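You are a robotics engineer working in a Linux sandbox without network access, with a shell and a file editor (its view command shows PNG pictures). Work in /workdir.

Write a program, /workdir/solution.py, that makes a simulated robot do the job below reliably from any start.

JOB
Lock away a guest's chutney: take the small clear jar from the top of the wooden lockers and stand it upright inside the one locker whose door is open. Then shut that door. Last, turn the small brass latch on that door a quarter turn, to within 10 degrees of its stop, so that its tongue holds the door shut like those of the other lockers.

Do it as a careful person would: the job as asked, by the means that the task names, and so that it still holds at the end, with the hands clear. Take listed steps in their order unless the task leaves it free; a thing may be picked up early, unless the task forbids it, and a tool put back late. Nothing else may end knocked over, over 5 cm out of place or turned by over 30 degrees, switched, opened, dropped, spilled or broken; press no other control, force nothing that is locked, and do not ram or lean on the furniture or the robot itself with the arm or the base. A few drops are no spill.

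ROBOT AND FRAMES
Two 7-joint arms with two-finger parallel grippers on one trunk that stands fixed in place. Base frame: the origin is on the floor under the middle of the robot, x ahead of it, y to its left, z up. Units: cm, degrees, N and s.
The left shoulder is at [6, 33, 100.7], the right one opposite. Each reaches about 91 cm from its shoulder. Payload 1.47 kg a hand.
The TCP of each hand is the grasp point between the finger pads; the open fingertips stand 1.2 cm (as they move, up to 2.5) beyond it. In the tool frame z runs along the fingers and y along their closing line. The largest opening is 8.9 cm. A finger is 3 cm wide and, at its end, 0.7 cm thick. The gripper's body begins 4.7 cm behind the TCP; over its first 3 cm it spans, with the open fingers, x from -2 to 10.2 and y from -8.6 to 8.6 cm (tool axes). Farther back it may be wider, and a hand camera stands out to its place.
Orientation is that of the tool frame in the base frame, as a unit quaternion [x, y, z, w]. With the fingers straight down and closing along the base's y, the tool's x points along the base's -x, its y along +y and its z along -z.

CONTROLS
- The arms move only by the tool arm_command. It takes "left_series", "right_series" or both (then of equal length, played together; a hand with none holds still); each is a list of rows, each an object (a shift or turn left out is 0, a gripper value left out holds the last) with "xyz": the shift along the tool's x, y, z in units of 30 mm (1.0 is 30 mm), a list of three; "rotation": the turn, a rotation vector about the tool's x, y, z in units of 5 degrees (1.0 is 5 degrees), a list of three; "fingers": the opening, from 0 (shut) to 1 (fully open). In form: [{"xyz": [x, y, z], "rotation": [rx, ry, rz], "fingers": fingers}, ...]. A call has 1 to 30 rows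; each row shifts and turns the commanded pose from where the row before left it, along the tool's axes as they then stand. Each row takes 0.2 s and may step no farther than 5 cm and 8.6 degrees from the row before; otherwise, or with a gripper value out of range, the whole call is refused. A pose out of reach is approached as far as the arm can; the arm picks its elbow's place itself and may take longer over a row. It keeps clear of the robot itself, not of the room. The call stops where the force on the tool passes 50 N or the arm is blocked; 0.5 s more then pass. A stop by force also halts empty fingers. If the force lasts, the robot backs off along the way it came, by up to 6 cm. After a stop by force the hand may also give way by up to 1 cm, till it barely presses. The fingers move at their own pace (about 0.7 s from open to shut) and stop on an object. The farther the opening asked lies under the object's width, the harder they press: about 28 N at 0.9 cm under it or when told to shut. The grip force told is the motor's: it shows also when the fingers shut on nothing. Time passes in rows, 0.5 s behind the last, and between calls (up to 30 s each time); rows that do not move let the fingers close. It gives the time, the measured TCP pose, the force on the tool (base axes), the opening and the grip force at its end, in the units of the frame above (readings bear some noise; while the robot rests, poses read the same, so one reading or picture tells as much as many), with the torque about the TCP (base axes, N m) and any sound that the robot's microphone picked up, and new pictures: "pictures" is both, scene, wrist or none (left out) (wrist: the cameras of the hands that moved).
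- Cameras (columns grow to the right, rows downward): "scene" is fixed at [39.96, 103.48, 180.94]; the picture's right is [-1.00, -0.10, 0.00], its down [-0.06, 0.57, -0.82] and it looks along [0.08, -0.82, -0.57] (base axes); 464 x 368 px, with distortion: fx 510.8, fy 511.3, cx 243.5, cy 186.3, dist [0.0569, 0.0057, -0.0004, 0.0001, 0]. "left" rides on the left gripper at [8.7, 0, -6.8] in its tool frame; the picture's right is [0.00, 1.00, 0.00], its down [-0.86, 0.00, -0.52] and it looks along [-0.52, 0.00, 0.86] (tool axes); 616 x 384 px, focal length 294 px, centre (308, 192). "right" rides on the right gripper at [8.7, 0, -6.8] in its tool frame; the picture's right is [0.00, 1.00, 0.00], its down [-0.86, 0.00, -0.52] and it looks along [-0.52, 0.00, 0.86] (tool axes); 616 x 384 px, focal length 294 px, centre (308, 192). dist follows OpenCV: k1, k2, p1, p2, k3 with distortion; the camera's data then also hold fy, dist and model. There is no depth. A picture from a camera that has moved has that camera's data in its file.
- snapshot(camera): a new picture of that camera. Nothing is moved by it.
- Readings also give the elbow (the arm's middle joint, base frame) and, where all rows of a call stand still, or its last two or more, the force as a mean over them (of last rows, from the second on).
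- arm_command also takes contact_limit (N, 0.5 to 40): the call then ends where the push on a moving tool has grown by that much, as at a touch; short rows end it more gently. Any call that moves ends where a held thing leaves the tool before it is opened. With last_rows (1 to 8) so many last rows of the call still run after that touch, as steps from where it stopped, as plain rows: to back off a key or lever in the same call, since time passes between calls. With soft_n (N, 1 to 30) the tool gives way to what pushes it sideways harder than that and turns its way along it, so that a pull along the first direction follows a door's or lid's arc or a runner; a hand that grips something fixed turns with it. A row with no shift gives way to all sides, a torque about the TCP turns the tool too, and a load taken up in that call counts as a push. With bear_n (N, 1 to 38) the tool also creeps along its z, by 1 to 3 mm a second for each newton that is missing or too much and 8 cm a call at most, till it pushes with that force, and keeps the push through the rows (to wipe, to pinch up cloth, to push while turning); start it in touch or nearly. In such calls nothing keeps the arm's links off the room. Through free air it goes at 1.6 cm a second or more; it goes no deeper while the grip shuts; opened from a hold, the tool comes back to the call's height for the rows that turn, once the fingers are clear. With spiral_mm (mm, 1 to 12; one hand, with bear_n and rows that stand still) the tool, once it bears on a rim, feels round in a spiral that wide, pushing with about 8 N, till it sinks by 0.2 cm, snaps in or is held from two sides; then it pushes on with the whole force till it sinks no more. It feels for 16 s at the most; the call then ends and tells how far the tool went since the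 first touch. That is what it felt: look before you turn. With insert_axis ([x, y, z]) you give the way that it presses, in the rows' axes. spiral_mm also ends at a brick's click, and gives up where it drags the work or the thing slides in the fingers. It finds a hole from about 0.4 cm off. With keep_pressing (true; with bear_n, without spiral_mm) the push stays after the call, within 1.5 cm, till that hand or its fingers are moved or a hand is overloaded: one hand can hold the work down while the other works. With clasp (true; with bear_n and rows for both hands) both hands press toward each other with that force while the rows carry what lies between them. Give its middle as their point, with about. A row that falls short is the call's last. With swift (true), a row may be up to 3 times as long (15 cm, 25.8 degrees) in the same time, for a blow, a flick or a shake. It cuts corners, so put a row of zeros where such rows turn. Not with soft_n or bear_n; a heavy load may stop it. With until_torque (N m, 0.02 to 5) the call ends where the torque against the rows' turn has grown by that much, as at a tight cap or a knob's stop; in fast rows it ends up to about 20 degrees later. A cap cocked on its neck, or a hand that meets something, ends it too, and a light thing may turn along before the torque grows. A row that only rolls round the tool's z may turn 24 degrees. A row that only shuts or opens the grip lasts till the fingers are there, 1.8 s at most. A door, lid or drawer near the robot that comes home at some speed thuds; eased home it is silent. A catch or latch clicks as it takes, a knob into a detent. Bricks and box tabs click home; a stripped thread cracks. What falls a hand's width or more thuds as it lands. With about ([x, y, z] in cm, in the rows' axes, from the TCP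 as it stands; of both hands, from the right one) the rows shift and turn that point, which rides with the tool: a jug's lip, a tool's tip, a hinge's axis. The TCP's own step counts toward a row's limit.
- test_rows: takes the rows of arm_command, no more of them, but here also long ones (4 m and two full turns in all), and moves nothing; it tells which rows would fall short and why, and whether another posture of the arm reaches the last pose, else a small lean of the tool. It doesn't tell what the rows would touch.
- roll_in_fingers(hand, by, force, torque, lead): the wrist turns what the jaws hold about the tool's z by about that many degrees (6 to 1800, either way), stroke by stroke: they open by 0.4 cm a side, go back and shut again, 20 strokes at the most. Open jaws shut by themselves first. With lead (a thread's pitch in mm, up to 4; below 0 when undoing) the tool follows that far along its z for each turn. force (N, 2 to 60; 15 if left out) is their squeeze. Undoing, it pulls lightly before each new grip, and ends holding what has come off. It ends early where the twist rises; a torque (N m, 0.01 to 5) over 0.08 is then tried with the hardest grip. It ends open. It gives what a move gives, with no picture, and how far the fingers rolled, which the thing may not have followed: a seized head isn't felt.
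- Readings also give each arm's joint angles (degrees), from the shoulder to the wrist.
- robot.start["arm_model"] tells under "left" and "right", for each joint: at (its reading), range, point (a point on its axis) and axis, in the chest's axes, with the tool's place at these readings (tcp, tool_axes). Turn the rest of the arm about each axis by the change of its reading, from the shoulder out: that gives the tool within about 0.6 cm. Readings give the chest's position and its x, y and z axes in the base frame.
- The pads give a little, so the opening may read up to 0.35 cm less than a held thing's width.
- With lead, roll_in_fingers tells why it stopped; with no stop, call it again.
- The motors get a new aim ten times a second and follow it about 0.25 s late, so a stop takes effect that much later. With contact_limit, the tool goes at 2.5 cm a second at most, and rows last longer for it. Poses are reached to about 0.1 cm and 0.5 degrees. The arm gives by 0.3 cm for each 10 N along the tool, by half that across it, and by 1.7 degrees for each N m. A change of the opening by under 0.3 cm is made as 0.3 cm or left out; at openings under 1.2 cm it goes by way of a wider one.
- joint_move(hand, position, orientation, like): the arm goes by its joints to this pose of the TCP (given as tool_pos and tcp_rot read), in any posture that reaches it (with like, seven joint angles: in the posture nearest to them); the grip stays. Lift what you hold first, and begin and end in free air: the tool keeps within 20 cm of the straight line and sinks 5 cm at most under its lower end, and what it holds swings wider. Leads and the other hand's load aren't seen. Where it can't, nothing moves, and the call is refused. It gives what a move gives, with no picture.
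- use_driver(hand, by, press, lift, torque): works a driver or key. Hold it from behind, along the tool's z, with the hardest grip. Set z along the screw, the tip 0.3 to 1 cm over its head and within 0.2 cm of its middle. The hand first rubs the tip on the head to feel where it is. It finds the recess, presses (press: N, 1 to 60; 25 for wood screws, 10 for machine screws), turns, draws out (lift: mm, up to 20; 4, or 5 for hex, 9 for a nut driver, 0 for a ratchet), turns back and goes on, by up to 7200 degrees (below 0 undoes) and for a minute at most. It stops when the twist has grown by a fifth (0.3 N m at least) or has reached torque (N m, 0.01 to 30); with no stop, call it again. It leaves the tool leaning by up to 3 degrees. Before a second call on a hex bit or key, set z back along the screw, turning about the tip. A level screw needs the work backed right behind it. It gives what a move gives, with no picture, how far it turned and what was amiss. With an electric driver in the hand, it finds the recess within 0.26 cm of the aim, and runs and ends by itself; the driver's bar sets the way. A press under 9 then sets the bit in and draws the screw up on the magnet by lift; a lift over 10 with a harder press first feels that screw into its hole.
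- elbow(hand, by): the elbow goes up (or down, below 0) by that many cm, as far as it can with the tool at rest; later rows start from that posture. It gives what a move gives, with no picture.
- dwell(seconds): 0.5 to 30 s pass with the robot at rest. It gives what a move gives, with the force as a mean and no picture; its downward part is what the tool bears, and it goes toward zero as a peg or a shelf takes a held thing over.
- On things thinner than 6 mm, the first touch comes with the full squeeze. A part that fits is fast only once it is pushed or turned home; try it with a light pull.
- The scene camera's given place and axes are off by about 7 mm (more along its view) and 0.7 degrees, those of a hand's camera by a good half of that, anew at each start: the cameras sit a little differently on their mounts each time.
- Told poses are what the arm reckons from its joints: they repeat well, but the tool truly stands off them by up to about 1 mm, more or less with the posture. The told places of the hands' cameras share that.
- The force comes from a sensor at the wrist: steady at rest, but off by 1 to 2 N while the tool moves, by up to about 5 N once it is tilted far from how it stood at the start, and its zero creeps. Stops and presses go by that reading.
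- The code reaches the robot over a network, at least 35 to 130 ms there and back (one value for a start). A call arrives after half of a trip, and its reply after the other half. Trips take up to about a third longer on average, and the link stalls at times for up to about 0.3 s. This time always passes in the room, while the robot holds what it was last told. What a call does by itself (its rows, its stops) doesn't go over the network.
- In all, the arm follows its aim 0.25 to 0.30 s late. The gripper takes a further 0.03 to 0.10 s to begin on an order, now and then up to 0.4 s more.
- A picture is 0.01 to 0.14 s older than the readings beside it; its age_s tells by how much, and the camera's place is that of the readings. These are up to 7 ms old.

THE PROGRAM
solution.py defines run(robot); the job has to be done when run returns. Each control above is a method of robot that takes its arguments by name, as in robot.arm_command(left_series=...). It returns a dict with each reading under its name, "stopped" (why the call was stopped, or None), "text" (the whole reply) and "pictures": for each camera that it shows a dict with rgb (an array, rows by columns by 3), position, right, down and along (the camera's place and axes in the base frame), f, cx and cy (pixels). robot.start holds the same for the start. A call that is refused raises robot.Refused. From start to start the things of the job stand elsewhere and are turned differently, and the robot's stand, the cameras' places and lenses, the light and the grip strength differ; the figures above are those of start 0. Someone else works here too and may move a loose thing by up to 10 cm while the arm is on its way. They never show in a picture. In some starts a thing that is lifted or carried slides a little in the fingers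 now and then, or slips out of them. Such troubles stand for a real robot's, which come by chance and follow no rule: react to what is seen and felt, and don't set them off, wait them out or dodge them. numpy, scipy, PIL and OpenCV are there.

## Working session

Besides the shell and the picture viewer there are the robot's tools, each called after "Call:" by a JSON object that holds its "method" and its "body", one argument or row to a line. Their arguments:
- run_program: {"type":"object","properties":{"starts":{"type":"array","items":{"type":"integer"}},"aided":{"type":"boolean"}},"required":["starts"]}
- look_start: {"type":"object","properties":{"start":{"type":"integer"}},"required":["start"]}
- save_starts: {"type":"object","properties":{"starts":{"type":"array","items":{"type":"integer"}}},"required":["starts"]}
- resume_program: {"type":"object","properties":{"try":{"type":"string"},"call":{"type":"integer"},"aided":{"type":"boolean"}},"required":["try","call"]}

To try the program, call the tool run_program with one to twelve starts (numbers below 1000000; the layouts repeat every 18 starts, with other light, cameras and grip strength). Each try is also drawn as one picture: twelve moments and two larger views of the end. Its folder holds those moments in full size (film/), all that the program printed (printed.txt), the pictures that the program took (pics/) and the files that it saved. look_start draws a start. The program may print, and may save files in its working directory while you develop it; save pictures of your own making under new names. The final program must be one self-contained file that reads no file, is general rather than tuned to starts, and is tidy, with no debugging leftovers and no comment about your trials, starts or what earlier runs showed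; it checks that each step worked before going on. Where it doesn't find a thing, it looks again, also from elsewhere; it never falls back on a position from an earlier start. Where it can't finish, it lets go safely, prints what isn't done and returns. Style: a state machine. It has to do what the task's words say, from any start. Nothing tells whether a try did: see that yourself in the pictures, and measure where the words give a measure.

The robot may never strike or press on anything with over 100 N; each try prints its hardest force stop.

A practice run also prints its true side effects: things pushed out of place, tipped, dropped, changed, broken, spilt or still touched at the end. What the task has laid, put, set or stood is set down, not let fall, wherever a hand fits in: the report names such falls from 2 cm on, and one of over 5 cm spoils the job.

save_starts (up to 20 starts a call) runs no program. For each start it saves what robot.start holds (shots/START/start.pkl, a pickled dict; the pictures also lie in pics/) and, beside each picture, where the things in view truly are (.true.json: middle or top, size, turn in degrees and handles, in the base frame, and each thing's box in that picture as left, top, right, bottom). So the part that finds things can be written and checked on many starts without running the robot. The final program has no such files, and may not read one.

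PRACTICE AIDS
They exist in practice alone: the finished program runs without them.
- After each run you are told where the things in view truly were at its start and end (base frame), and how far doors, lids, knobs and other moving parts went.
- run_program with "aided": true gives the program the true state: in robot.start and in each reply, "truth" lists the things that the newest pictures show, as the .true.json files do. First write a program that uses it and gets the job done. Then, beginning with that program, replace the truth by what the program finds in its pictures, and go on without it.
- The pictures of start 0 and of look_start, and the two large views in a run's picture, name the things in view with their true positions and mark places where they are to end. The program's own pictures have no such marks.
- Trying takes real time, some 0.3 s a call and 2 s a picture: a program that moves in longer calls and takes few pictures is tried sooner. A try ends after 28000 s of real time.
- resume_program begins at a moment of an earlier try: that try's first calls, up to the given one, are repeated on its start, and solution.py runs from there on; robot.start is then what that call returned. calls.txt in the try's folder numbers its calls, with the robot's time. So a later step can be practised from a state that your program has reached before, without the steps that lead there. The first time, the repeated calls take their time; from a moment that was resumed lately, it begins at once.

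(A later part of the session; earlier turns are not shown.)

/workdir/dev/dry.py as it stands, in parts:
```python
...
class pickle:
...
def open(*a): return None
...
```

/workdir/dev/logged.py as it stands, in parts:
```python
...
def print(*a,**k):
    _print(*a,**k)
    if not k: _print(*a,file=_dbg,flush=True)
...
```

View /workdir/runs/013_start17/film.png

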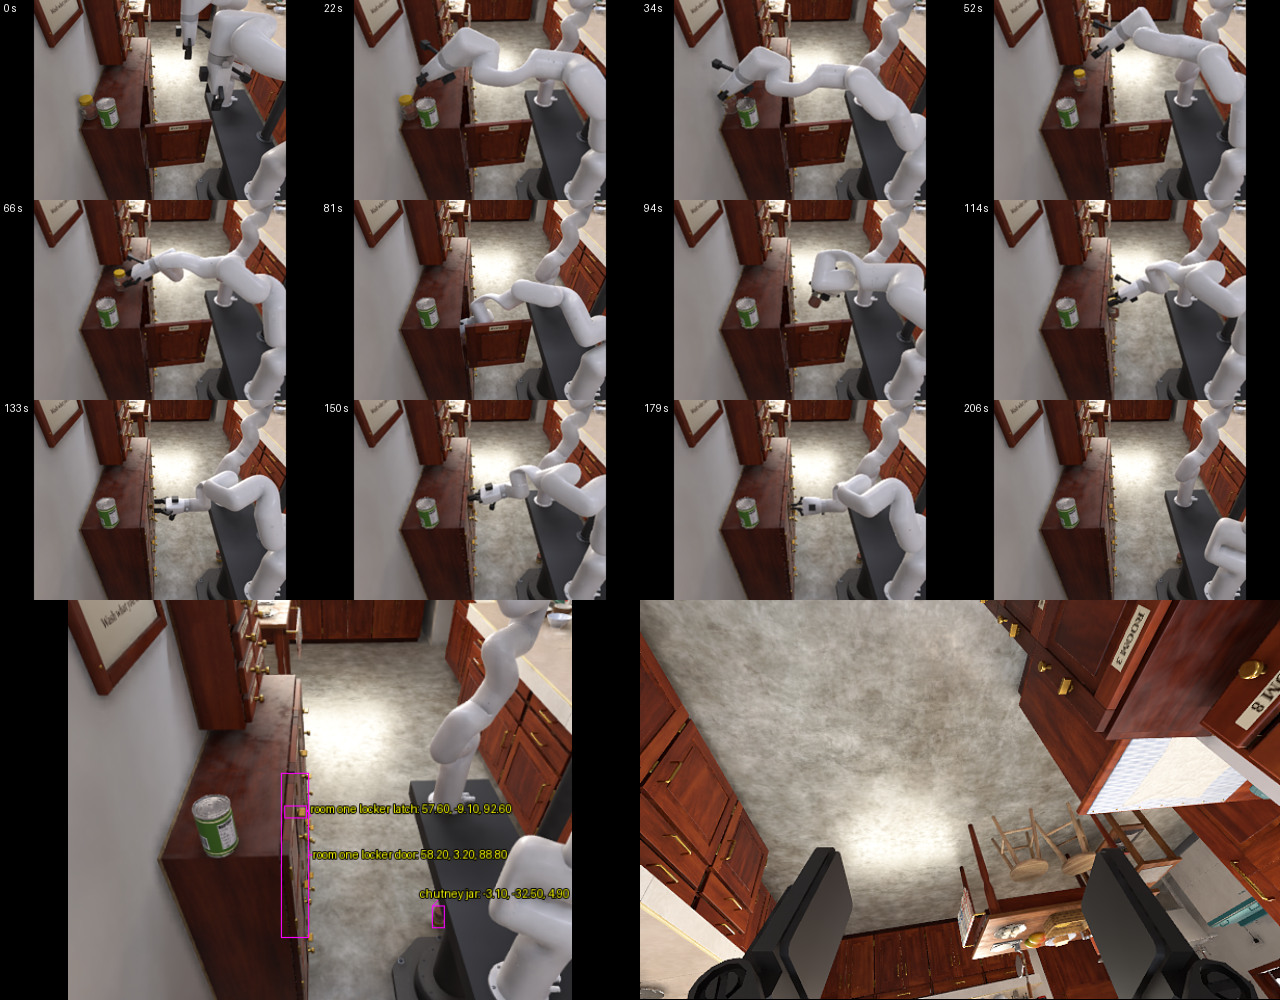

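```bash
cd /workdir; cat > dev/show.py <<'P'
import pickle,sys,numpy as np
np.set_printoptions(precision=1,suppress=True,linewidth=220)
run,h,a,b=sys.argv[1],sys.argv[2],int(sys.argv[3]),int(sys.argv[4])
log=pickle.load(open(f'/workdir/runs/{run}/log.pkl','rb'))
for i,(n,k,r) in enumerate(log):
    if a<=i<=b and 'time' in r:
        J=[(t['centre'],t['tilt']) for t in r.get('truth',[]) if t['name']=='chutney jar']; La=[t['now'] for t in r.get('truth',[]) if t['name'] in('room one locker latch','room one locker door')]
        rows=k.get(h+'_series',[])
        print(i,n[:5],len(rows),[x['fingers'] for x in rows if 'fingers' in x],r['time'],r[h+'_tool_pos'],'op',r[h+'_opening'],'gf',r[h+'_grasp_force'],'F',r[h+'_contact_force'],'T',r[h+'_torque'],J[:1],La,(r['stopped'] or '')[:60])
P
python3 dev/show.py 013_start17 left 56 73; echo; python3 dev/show.py 013_start16 right 22 31; echo; python3 dev/show.py 013_start16 left 94 137
```

```text
56 arm_c 4 [0.0] 69.8 [69.61, -8.88, 109.94] op 6.16 gf 27.8 F [1.2, 0.5, 0.8] T [-0.02, 0.2, -0.08] [([70.3, -9.0, 110.5], 0)] [85.0, 90.0] 
57 arm_c 1 [] 70.8 [69.6, -9.05, 112.96] op 6.16 gf 28.0 F [1.0, 0.3, -0.7] T [0.0, 0.17, -0.05] [([70.3, -9.1, 113.5], 0)] [85.0, 90.0] 
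59 arm_c 3 [] 72.5 [66.68, -8.81, 113.01] op 6.16 gf 27.5 F [1.2, 0.4, -0.8] T [-0.01, 0.2, -0.06] [([67.4, -8.9, 113.6], 0)] [85.0, 90.0] 
61 arm_c 6 [] 74.5 [50.06, 1.63, 112.95] op 6.16 gf 27.8 F [1.2, 0.1, -0.7] T [0.0, 0.22, 0.0] [([50.7, 1.6, 113.6], 0)] [85.0, 90.0] 
63 arm_c 12 [] 77.7 [50.01, 1.71, 83.04] op 6.16 gf 27.7 F [0.9, 0.1, -0.8] T [-0.02, 0.17, 0.0] [([50.7, 1.8, 83.6], 0)] [85.0, 90.0] 
65 arm_c 5 [] 79.5 [69.13, 3.0, 80.99] op 6.12 gf 0.4 F [1.7, -0.1, 0.7] T [-0.02, 0.21, 0.01] [([69.6, 3.0, 80.3], 2)] [85.0, 90.0] 
66 arm_c 4 [0.9123595505617978] 81.1 [69.15, 3.11, 80.95] op 8.11 gf 0.1 F [1.0, 0.3, 0.9] T [-0.03, 0.2, -0.03] [([69.3, 3.1, 78.5], 0)] [85.0, 90.0] 
71 arm_c 4 [0.0] 85.8 [69.14, 3.1, 80.96] op 6.08 gf 27.3 F [1.2, 0.1, 0.9] T [-0.01, 0.2, 0.01] [([69.3, 3.1, 78.5], 0)] [85.0, 90.0] 
72 joint 0 [] 88.8 [60.15, 1.14, 84.62] op 6.08 gf 27.5 F [1.2, 0.7, -1.0] T [-0.05, 0.19, -0.09] [([60.3, 2.3, 82.5], 33)] [85.0, 90.0] 
73 joint 0 [] 89.8 [53.07, 1.33, 78.89] op 6.12 gf 27.5 F [0.7, 0.6, -0.5] T [-0.08, 0.19, -0.07] [([53.0, 2.9, 76.3], 35)] [85.0, 90.0] 

22 arm_c 4 [0.0] 26.2 [73.64, -0.5, 109.86] op 6.12 gf 22.6 F [0.7, -1.1, 2.4] T [-0.01, 0.05, 0.05] [([74.0, -0.1, 110.5], 0)] [85.0, 90.0] 
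23 arm_c 1 [] 27.0 [73.5, -0.42, 112.45] op 6.12 gf 22.6 F [0.6, -0.2, -2.6] T [0.08, -0.03, 0.08] [([73.9, 0.0, 113.1], 1)] [85.0, 90.0] 
25 arm_c 3 [] 29.2 [71.72, -2.89, 114.28] op 6.12 gf 22.5 F [0.4, 0.1, -1.7] T [0.0, 0.03, 0.05] [([72.1, -2.5, 114.9], 0)] [85.0, 90.0] 
27 arm_c 12 [] 30.9 [63.44, -9.87, 113.89] op 0.0 gf 16.6 F [0.3, 0.0, 0.2] T [0.0, 0.05, 0.05] [([69.2, -5.1, 110.5], 0)] [85.0, 90.0] stopped in row 5 (right hand): the held thing left the tool;
30 arm_c 18 [] 35.9 [52.14, -10.4, 116.44] op 0.0 gf 16.8 F [0.4, 0.1, -0.1] T [0.0, 0.02, 0.05] [([69.2, -5.1, 110.5], 0)] [85.0, 90.0] 

94 dwell 0 [] 129.7 [54.27, -8.75, 92.44] op 2.99 gf 0.0 F [-1.7, 1.8, -0.7] T [0.02, -0.12, -0.3] [([70.8, 4.3, 78.5], 0)] [-0.0, 90.0] 
95 arm_c 4 [0.0] 131.5 [54.27, -8.78, 92.43] op 0.69 gf 23.2 F [-1.8, 0.7, -0.7] T [0.0, -0.09, -0.34] [([70.8, 4.3, 78.5], 0)] [0.0, 90.0] 
96 dwell 0 [] 132.5 [54.27, -8.78, 92.43] op 0.69 gf 23.1 F [-1.8, 0.7, -0.7] T [-0.01, -0.07, -0.35] [([70.8, 4.3, 78.5], 0)] [0.0, 90.0] 
97 arm_c 5 [] 134.1 [54.27, -8.84, 92.41] op 0.69 gf 22.9 F [-1.6, 1.5, 0.8] T [0.04, 0.1, -0.35] [([70.8, 4.3, 78.5], 0)] [0.0, 76.0] 
98 dwell 0 [] 135.2 [54.28, -8.84, 92.41] op 0.69 gf 23.0 F [-1.6, 1.5, 1.7] T [0.02, 0.02, -0.32] [([70.8, 4.3, 78.5], 0)] [0.0, 76.0] 
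99 arm_c 5 [] 136.8 [54.18, -8.87, 92.43] op 0.69 gf 22.6 F [-1.6, -0.3, 2.3] T [0.06, -0.08, -0.34] [([70.8, 4.3, 78.5], 0)] [0.2, 62.1] 
100 dwell 0 [] 137.8 [54.19, -8.87, 92.43] op 0.69 gf 22.8 F [-1.7, -0.2, 2.5] T [0.04, -0.08, -0.33] [([70.8, 4.3, 78.5], 0)] [0.2, 62.1] 
101 arm_c 5 [] 138.8 [54.2, -8.87, 92.43] op 0.69 gf 22.9 F [-1.5, 1.0, 0.7] T [-0.03, -0.16, -0.35] [([70.8, 4.3, 78.5], 0)] [0.2, 60.2] stopped in row 3 (left hand): the torque grew by the amount 
102 arm_c 4 [0.33707865168539325] 140.4 [54.2, -8.87, 92.43] op 2.97 gf 0.1 F [-1.7, 1.7, -0.9] T [0.0, -0.15, -0.28] [([70.8, 4.3, 78.5], 0)] [0.2, 60.2] 
103 arm_c 7 [] 142.4 [47.14, -8.79, 92.4] op 2.97 gf 0.1 F [-1.5, 1.7, -0.8] T [0.0, -0.13, -0.29] [([70.8, 4.3, 78.5], 0)] [0.2, 60.2] 
105 arm_c 4 [0.5584269662921348] 144.3 [47.17, -8.78, 92.39] op 4.97 gf 0.1 F [-1.5, 1.7, -0.9] T [-0.01, -0.15, -0.29] [([70.8, 4.3, 78.5], 0)] [0.2, 60.2] 
108 arm_c 4 [0.0] 149.9 [47.17, -8.78, 92.38] op 0.0 gf 18.3 F [-1.4, 1.8, -0.7] T [0.01, -0.12, -0.3] [([70.8, 4.3, 78.5], 0)] [0.2, 60.2] 
109 joint 0 [] 151.0 [46.68, -7.04, 98.59] op 0.0 gf 18.2 F [-1.7, 1.8, -0.5] T [-0.02, -0.11, -0.28] [([70.8, 4.3, 78.5], 0)] [0.2, 60.2] 
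110 joint 0 [] 152.2 [45.8, -3.89, 103.09] op 0.0 gf 18.2 F [-1.5, 1.7, -1.0] T [-0.05, -0.18, -0.23] [([70.8, 4.3, 78.5], 0)] [0.2, 60.2] 
111 arm_c 6 [] 154.0 [50.67, -4.32, 102.27] op 0.0 gf 18.0 F [-1.6, 1.5, -0.6] T [-0.05, -0.15, -0.21] [([70.8, 4.3, 78.5], 0)] [0.2, 60.2] 
112 arm_c 21 [] 158.3 [54.63, -4.36, 102.13] op 0.0 gf 17.2 F [-2.0, 1.8, -0.3] T [-0.05, -0.12, -0.26] [([70.8, 4.3, 78.5], 0)] [-0.0, 60.2] stopped in row 19 (left hand): the force on the tool changed
113 arm_c 5 [] 159.9 [45.78, -3.79, 103.1] op 0.0 gf 18.5 F [-1.4, 1.5, -0.7] T [-0.05, -0.14, -0.23] [([70.8, 4.3, 78.5], 0)] [-0.0, 60.2] 
114 joint 0 [] 163.4 [46.97, -6.61, 98.24] op 0.0 gf 18.5 F [-1.6, 1.7, -0.5] T [-0.03, -0.11, -0.27] [([70.8, 4.3, 78.5], 0)] [-0.0, 60.2] 
115 joint 0 [] 164.5 [47.29, -8.85, 92.61] op 0.0 gf 18.1 F [-1.8, 2.0, -0.6] T [0.01, -0.09, -0.32] [([70.8, 4.3, 78.5], 0)] [-0.0, 60.2] 
116 arm_c 4 [0.33707865168539325] 166.3 [47.3, -8.83, 92.6] op 2.99 gf 0.0 F [-1.7, 1.9, -0.5] T [0.01, -0.08, -0.3] [([70.8, 4.3, 78.5], 0)] [-0.0, 60.2] 
118 arm_c 14 [] 170.1 [51.2, -8.78, 92.43] op 2.99 gf 0.0 F [-1.9, 2.1, -0.8] T [0.02, -0.15, -0.34] [([70.8, 4.3, 78.5], 0)] [-0.0, 60.2] 
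120 arm_c 13 [] 173.6 [54.32, -9.0, 92.42] op 2.99 gf 0.1 F [-1.6, 1.7, -0.7] T [0.01, -0.12, -0.28] [([70.8, 4.3, 78.5], 0)] [-0.0, 60.2] 
121 dwell 0 [] 174.6 [54.33, -8.98, 92.41] op 2.99 gf 0.1 F [-1.8, 1.7, -1.0] T [0.0, -0.16, -0.28] [([70.8, 4.3, 78.5], 0)] [-0.0, 60.2] 
122 arm_c 4 [0.0] 176.4 [54.2, -8.95, 92.33] op 0.69 gf 22.9 F [-4.3, 2.8, -0.8] T [-0.02, -0.11, -0.24] [([70.8, 4.3, 78.5], 0)] [-0.0, 56.8] 
123 dwell 0 [] 177.5 [54.2, -8.95, 92.33] op 0.69 gf 23.2 F [-4.3, 2.7, -0.8] T [-0.01, -0.09, -0.24] [([70.8, 4.3, 78.5], 0)] [-0.0, 56.8] 
124 arm_c 5 [] 179.2 [54.23, -9.03, 92.39] op 0.69 gf 22.8 F [-4.4, 1.2, -2.0] T [0.04, 0.02, -0.39] [([70.8, 4.3, 78.5], 0)] [-0.0, 43.1] 
125 dwell 0 [] 180.2 [54.23, -9.03, 92.39] op 0.69 gf 22.8 F [-4.2, 1.1, -2.3] T [0.03, 0.0, -0.4] [([70.8, 4.3, 78.5], 0)] [-0.0, 43.1] 
126 arm_c 5 [] 181.8 [54.23, -9.07, 92.43] op 0.69 gf 23.3 F [-5.4, -1.4, -2.4] T [-0.03, -0.06, -0.47] [([70.8, 4.3, 78.5], 0)] [-0.0, 29.2] 
127 dwell 0 [] 182.9 [54.24, -9.07, 92.43] op 0.69 gf 23.2 F [-5.4, -1.3, -2.3] T [0.0, -0.03, -0.51] [([70.8, 4.3, 78.5], 0)] [-0.0, 29.2] 
128 arm_c 5 [] 184.5 [54.21, -9.11, 92.51] op 0.69 gf 22.3 F [-5.7, -3.3, -0.9] T [0.04, -0.18, -0.42] [([70.8, 4.3, 78.5], 0)] [-0.0, 14.9] 
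129 dwell 0 [] 185.5 [54.21, -9.11, 92.52] op 0.69 gf 23.0 F [-5.7, -3.3, -0.9] T [0.02, -0.18, -0.39] [([70.8, 4.3, 78.5], 0)] [-0.0, 14.9] 
130 arm_c 5 [] 187.1 [54.21, -9.11, 92.53] op 0.69 gf 23.4 F [-5.5, -4.2, -0.1] T [0.04, -0.14, -0.35] [([70.8, 4.3, 78.5], 0)] [-0.0, 10.2] 
131 dwell 0 [] 188.2 [54.21, -9.11, 92.52] op 0.69 gf 22.6 F [-5.7, -4.0, 0.0] T [0.01, -0.15, -0.39] [([70.8, 4.3, 78.5], 0)] [-0.0, 10.0] 
132 arm_c 5 [] 189.8 [54.21, -9.11, 92.56] op 0.69 gf 23.1 F [-5.3, -6.2, 1.4] T [0.02, -0.22, -0.41] [([70.8, 4.3, 78.5], 0)] [-0.0, 5.0] 
133 dwell 0 [] 190.8 [54.21, -9.11, 92.56] op 0.69 gf 22.8 F [-5.2, -5.7, 1.3] T [-0.02, -0.22, -0.57] [([70.8, 4.3, 78.5], 0)] [-0.0, 5.0] 
134 arm_c 5 [] 192.5 [54.23, -9.1, 92.56] op 0.69 gf 23.3 F [-8.7, -4.2, 4.3] T [0.14, -0.31, -0.62] [([70.8, 4.3, 78.5], 0)] [-0.0, -0.0] 
135 dwell 0 [] 193.5 [54.23, -9.1, 92.56] op 0.71 gf 22.8 F [-8.7, -4.1, 4.4] T [0.14, -0.27, -0.62] [([70.8, 4.3, 78.5], 0)] [-0.0, -0.0] 
136 arm_c 5 [] 194.5 [54.23, -9.1, 92.56] op 0.71 gf 22.5 F [-2.8, 0.8, -2.2] T [0.24, -0.12, -0.25] [([70.8, 4.3, 78.5], 0)] [0.0, -0.0] stopped in row 3 (left hand): the torque grew by the amount 
137 arm_c 4 [0.33707865168539325] 196.1 [54.23, -9.11, 92.56] op 2.99 gf 0.0 F [-1.6, 1.9, -0.9] T [0.0, -0.15, -0.32] [([70.8, 4.3, 78.5], 0)] [-0.0, 0.0] 
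```

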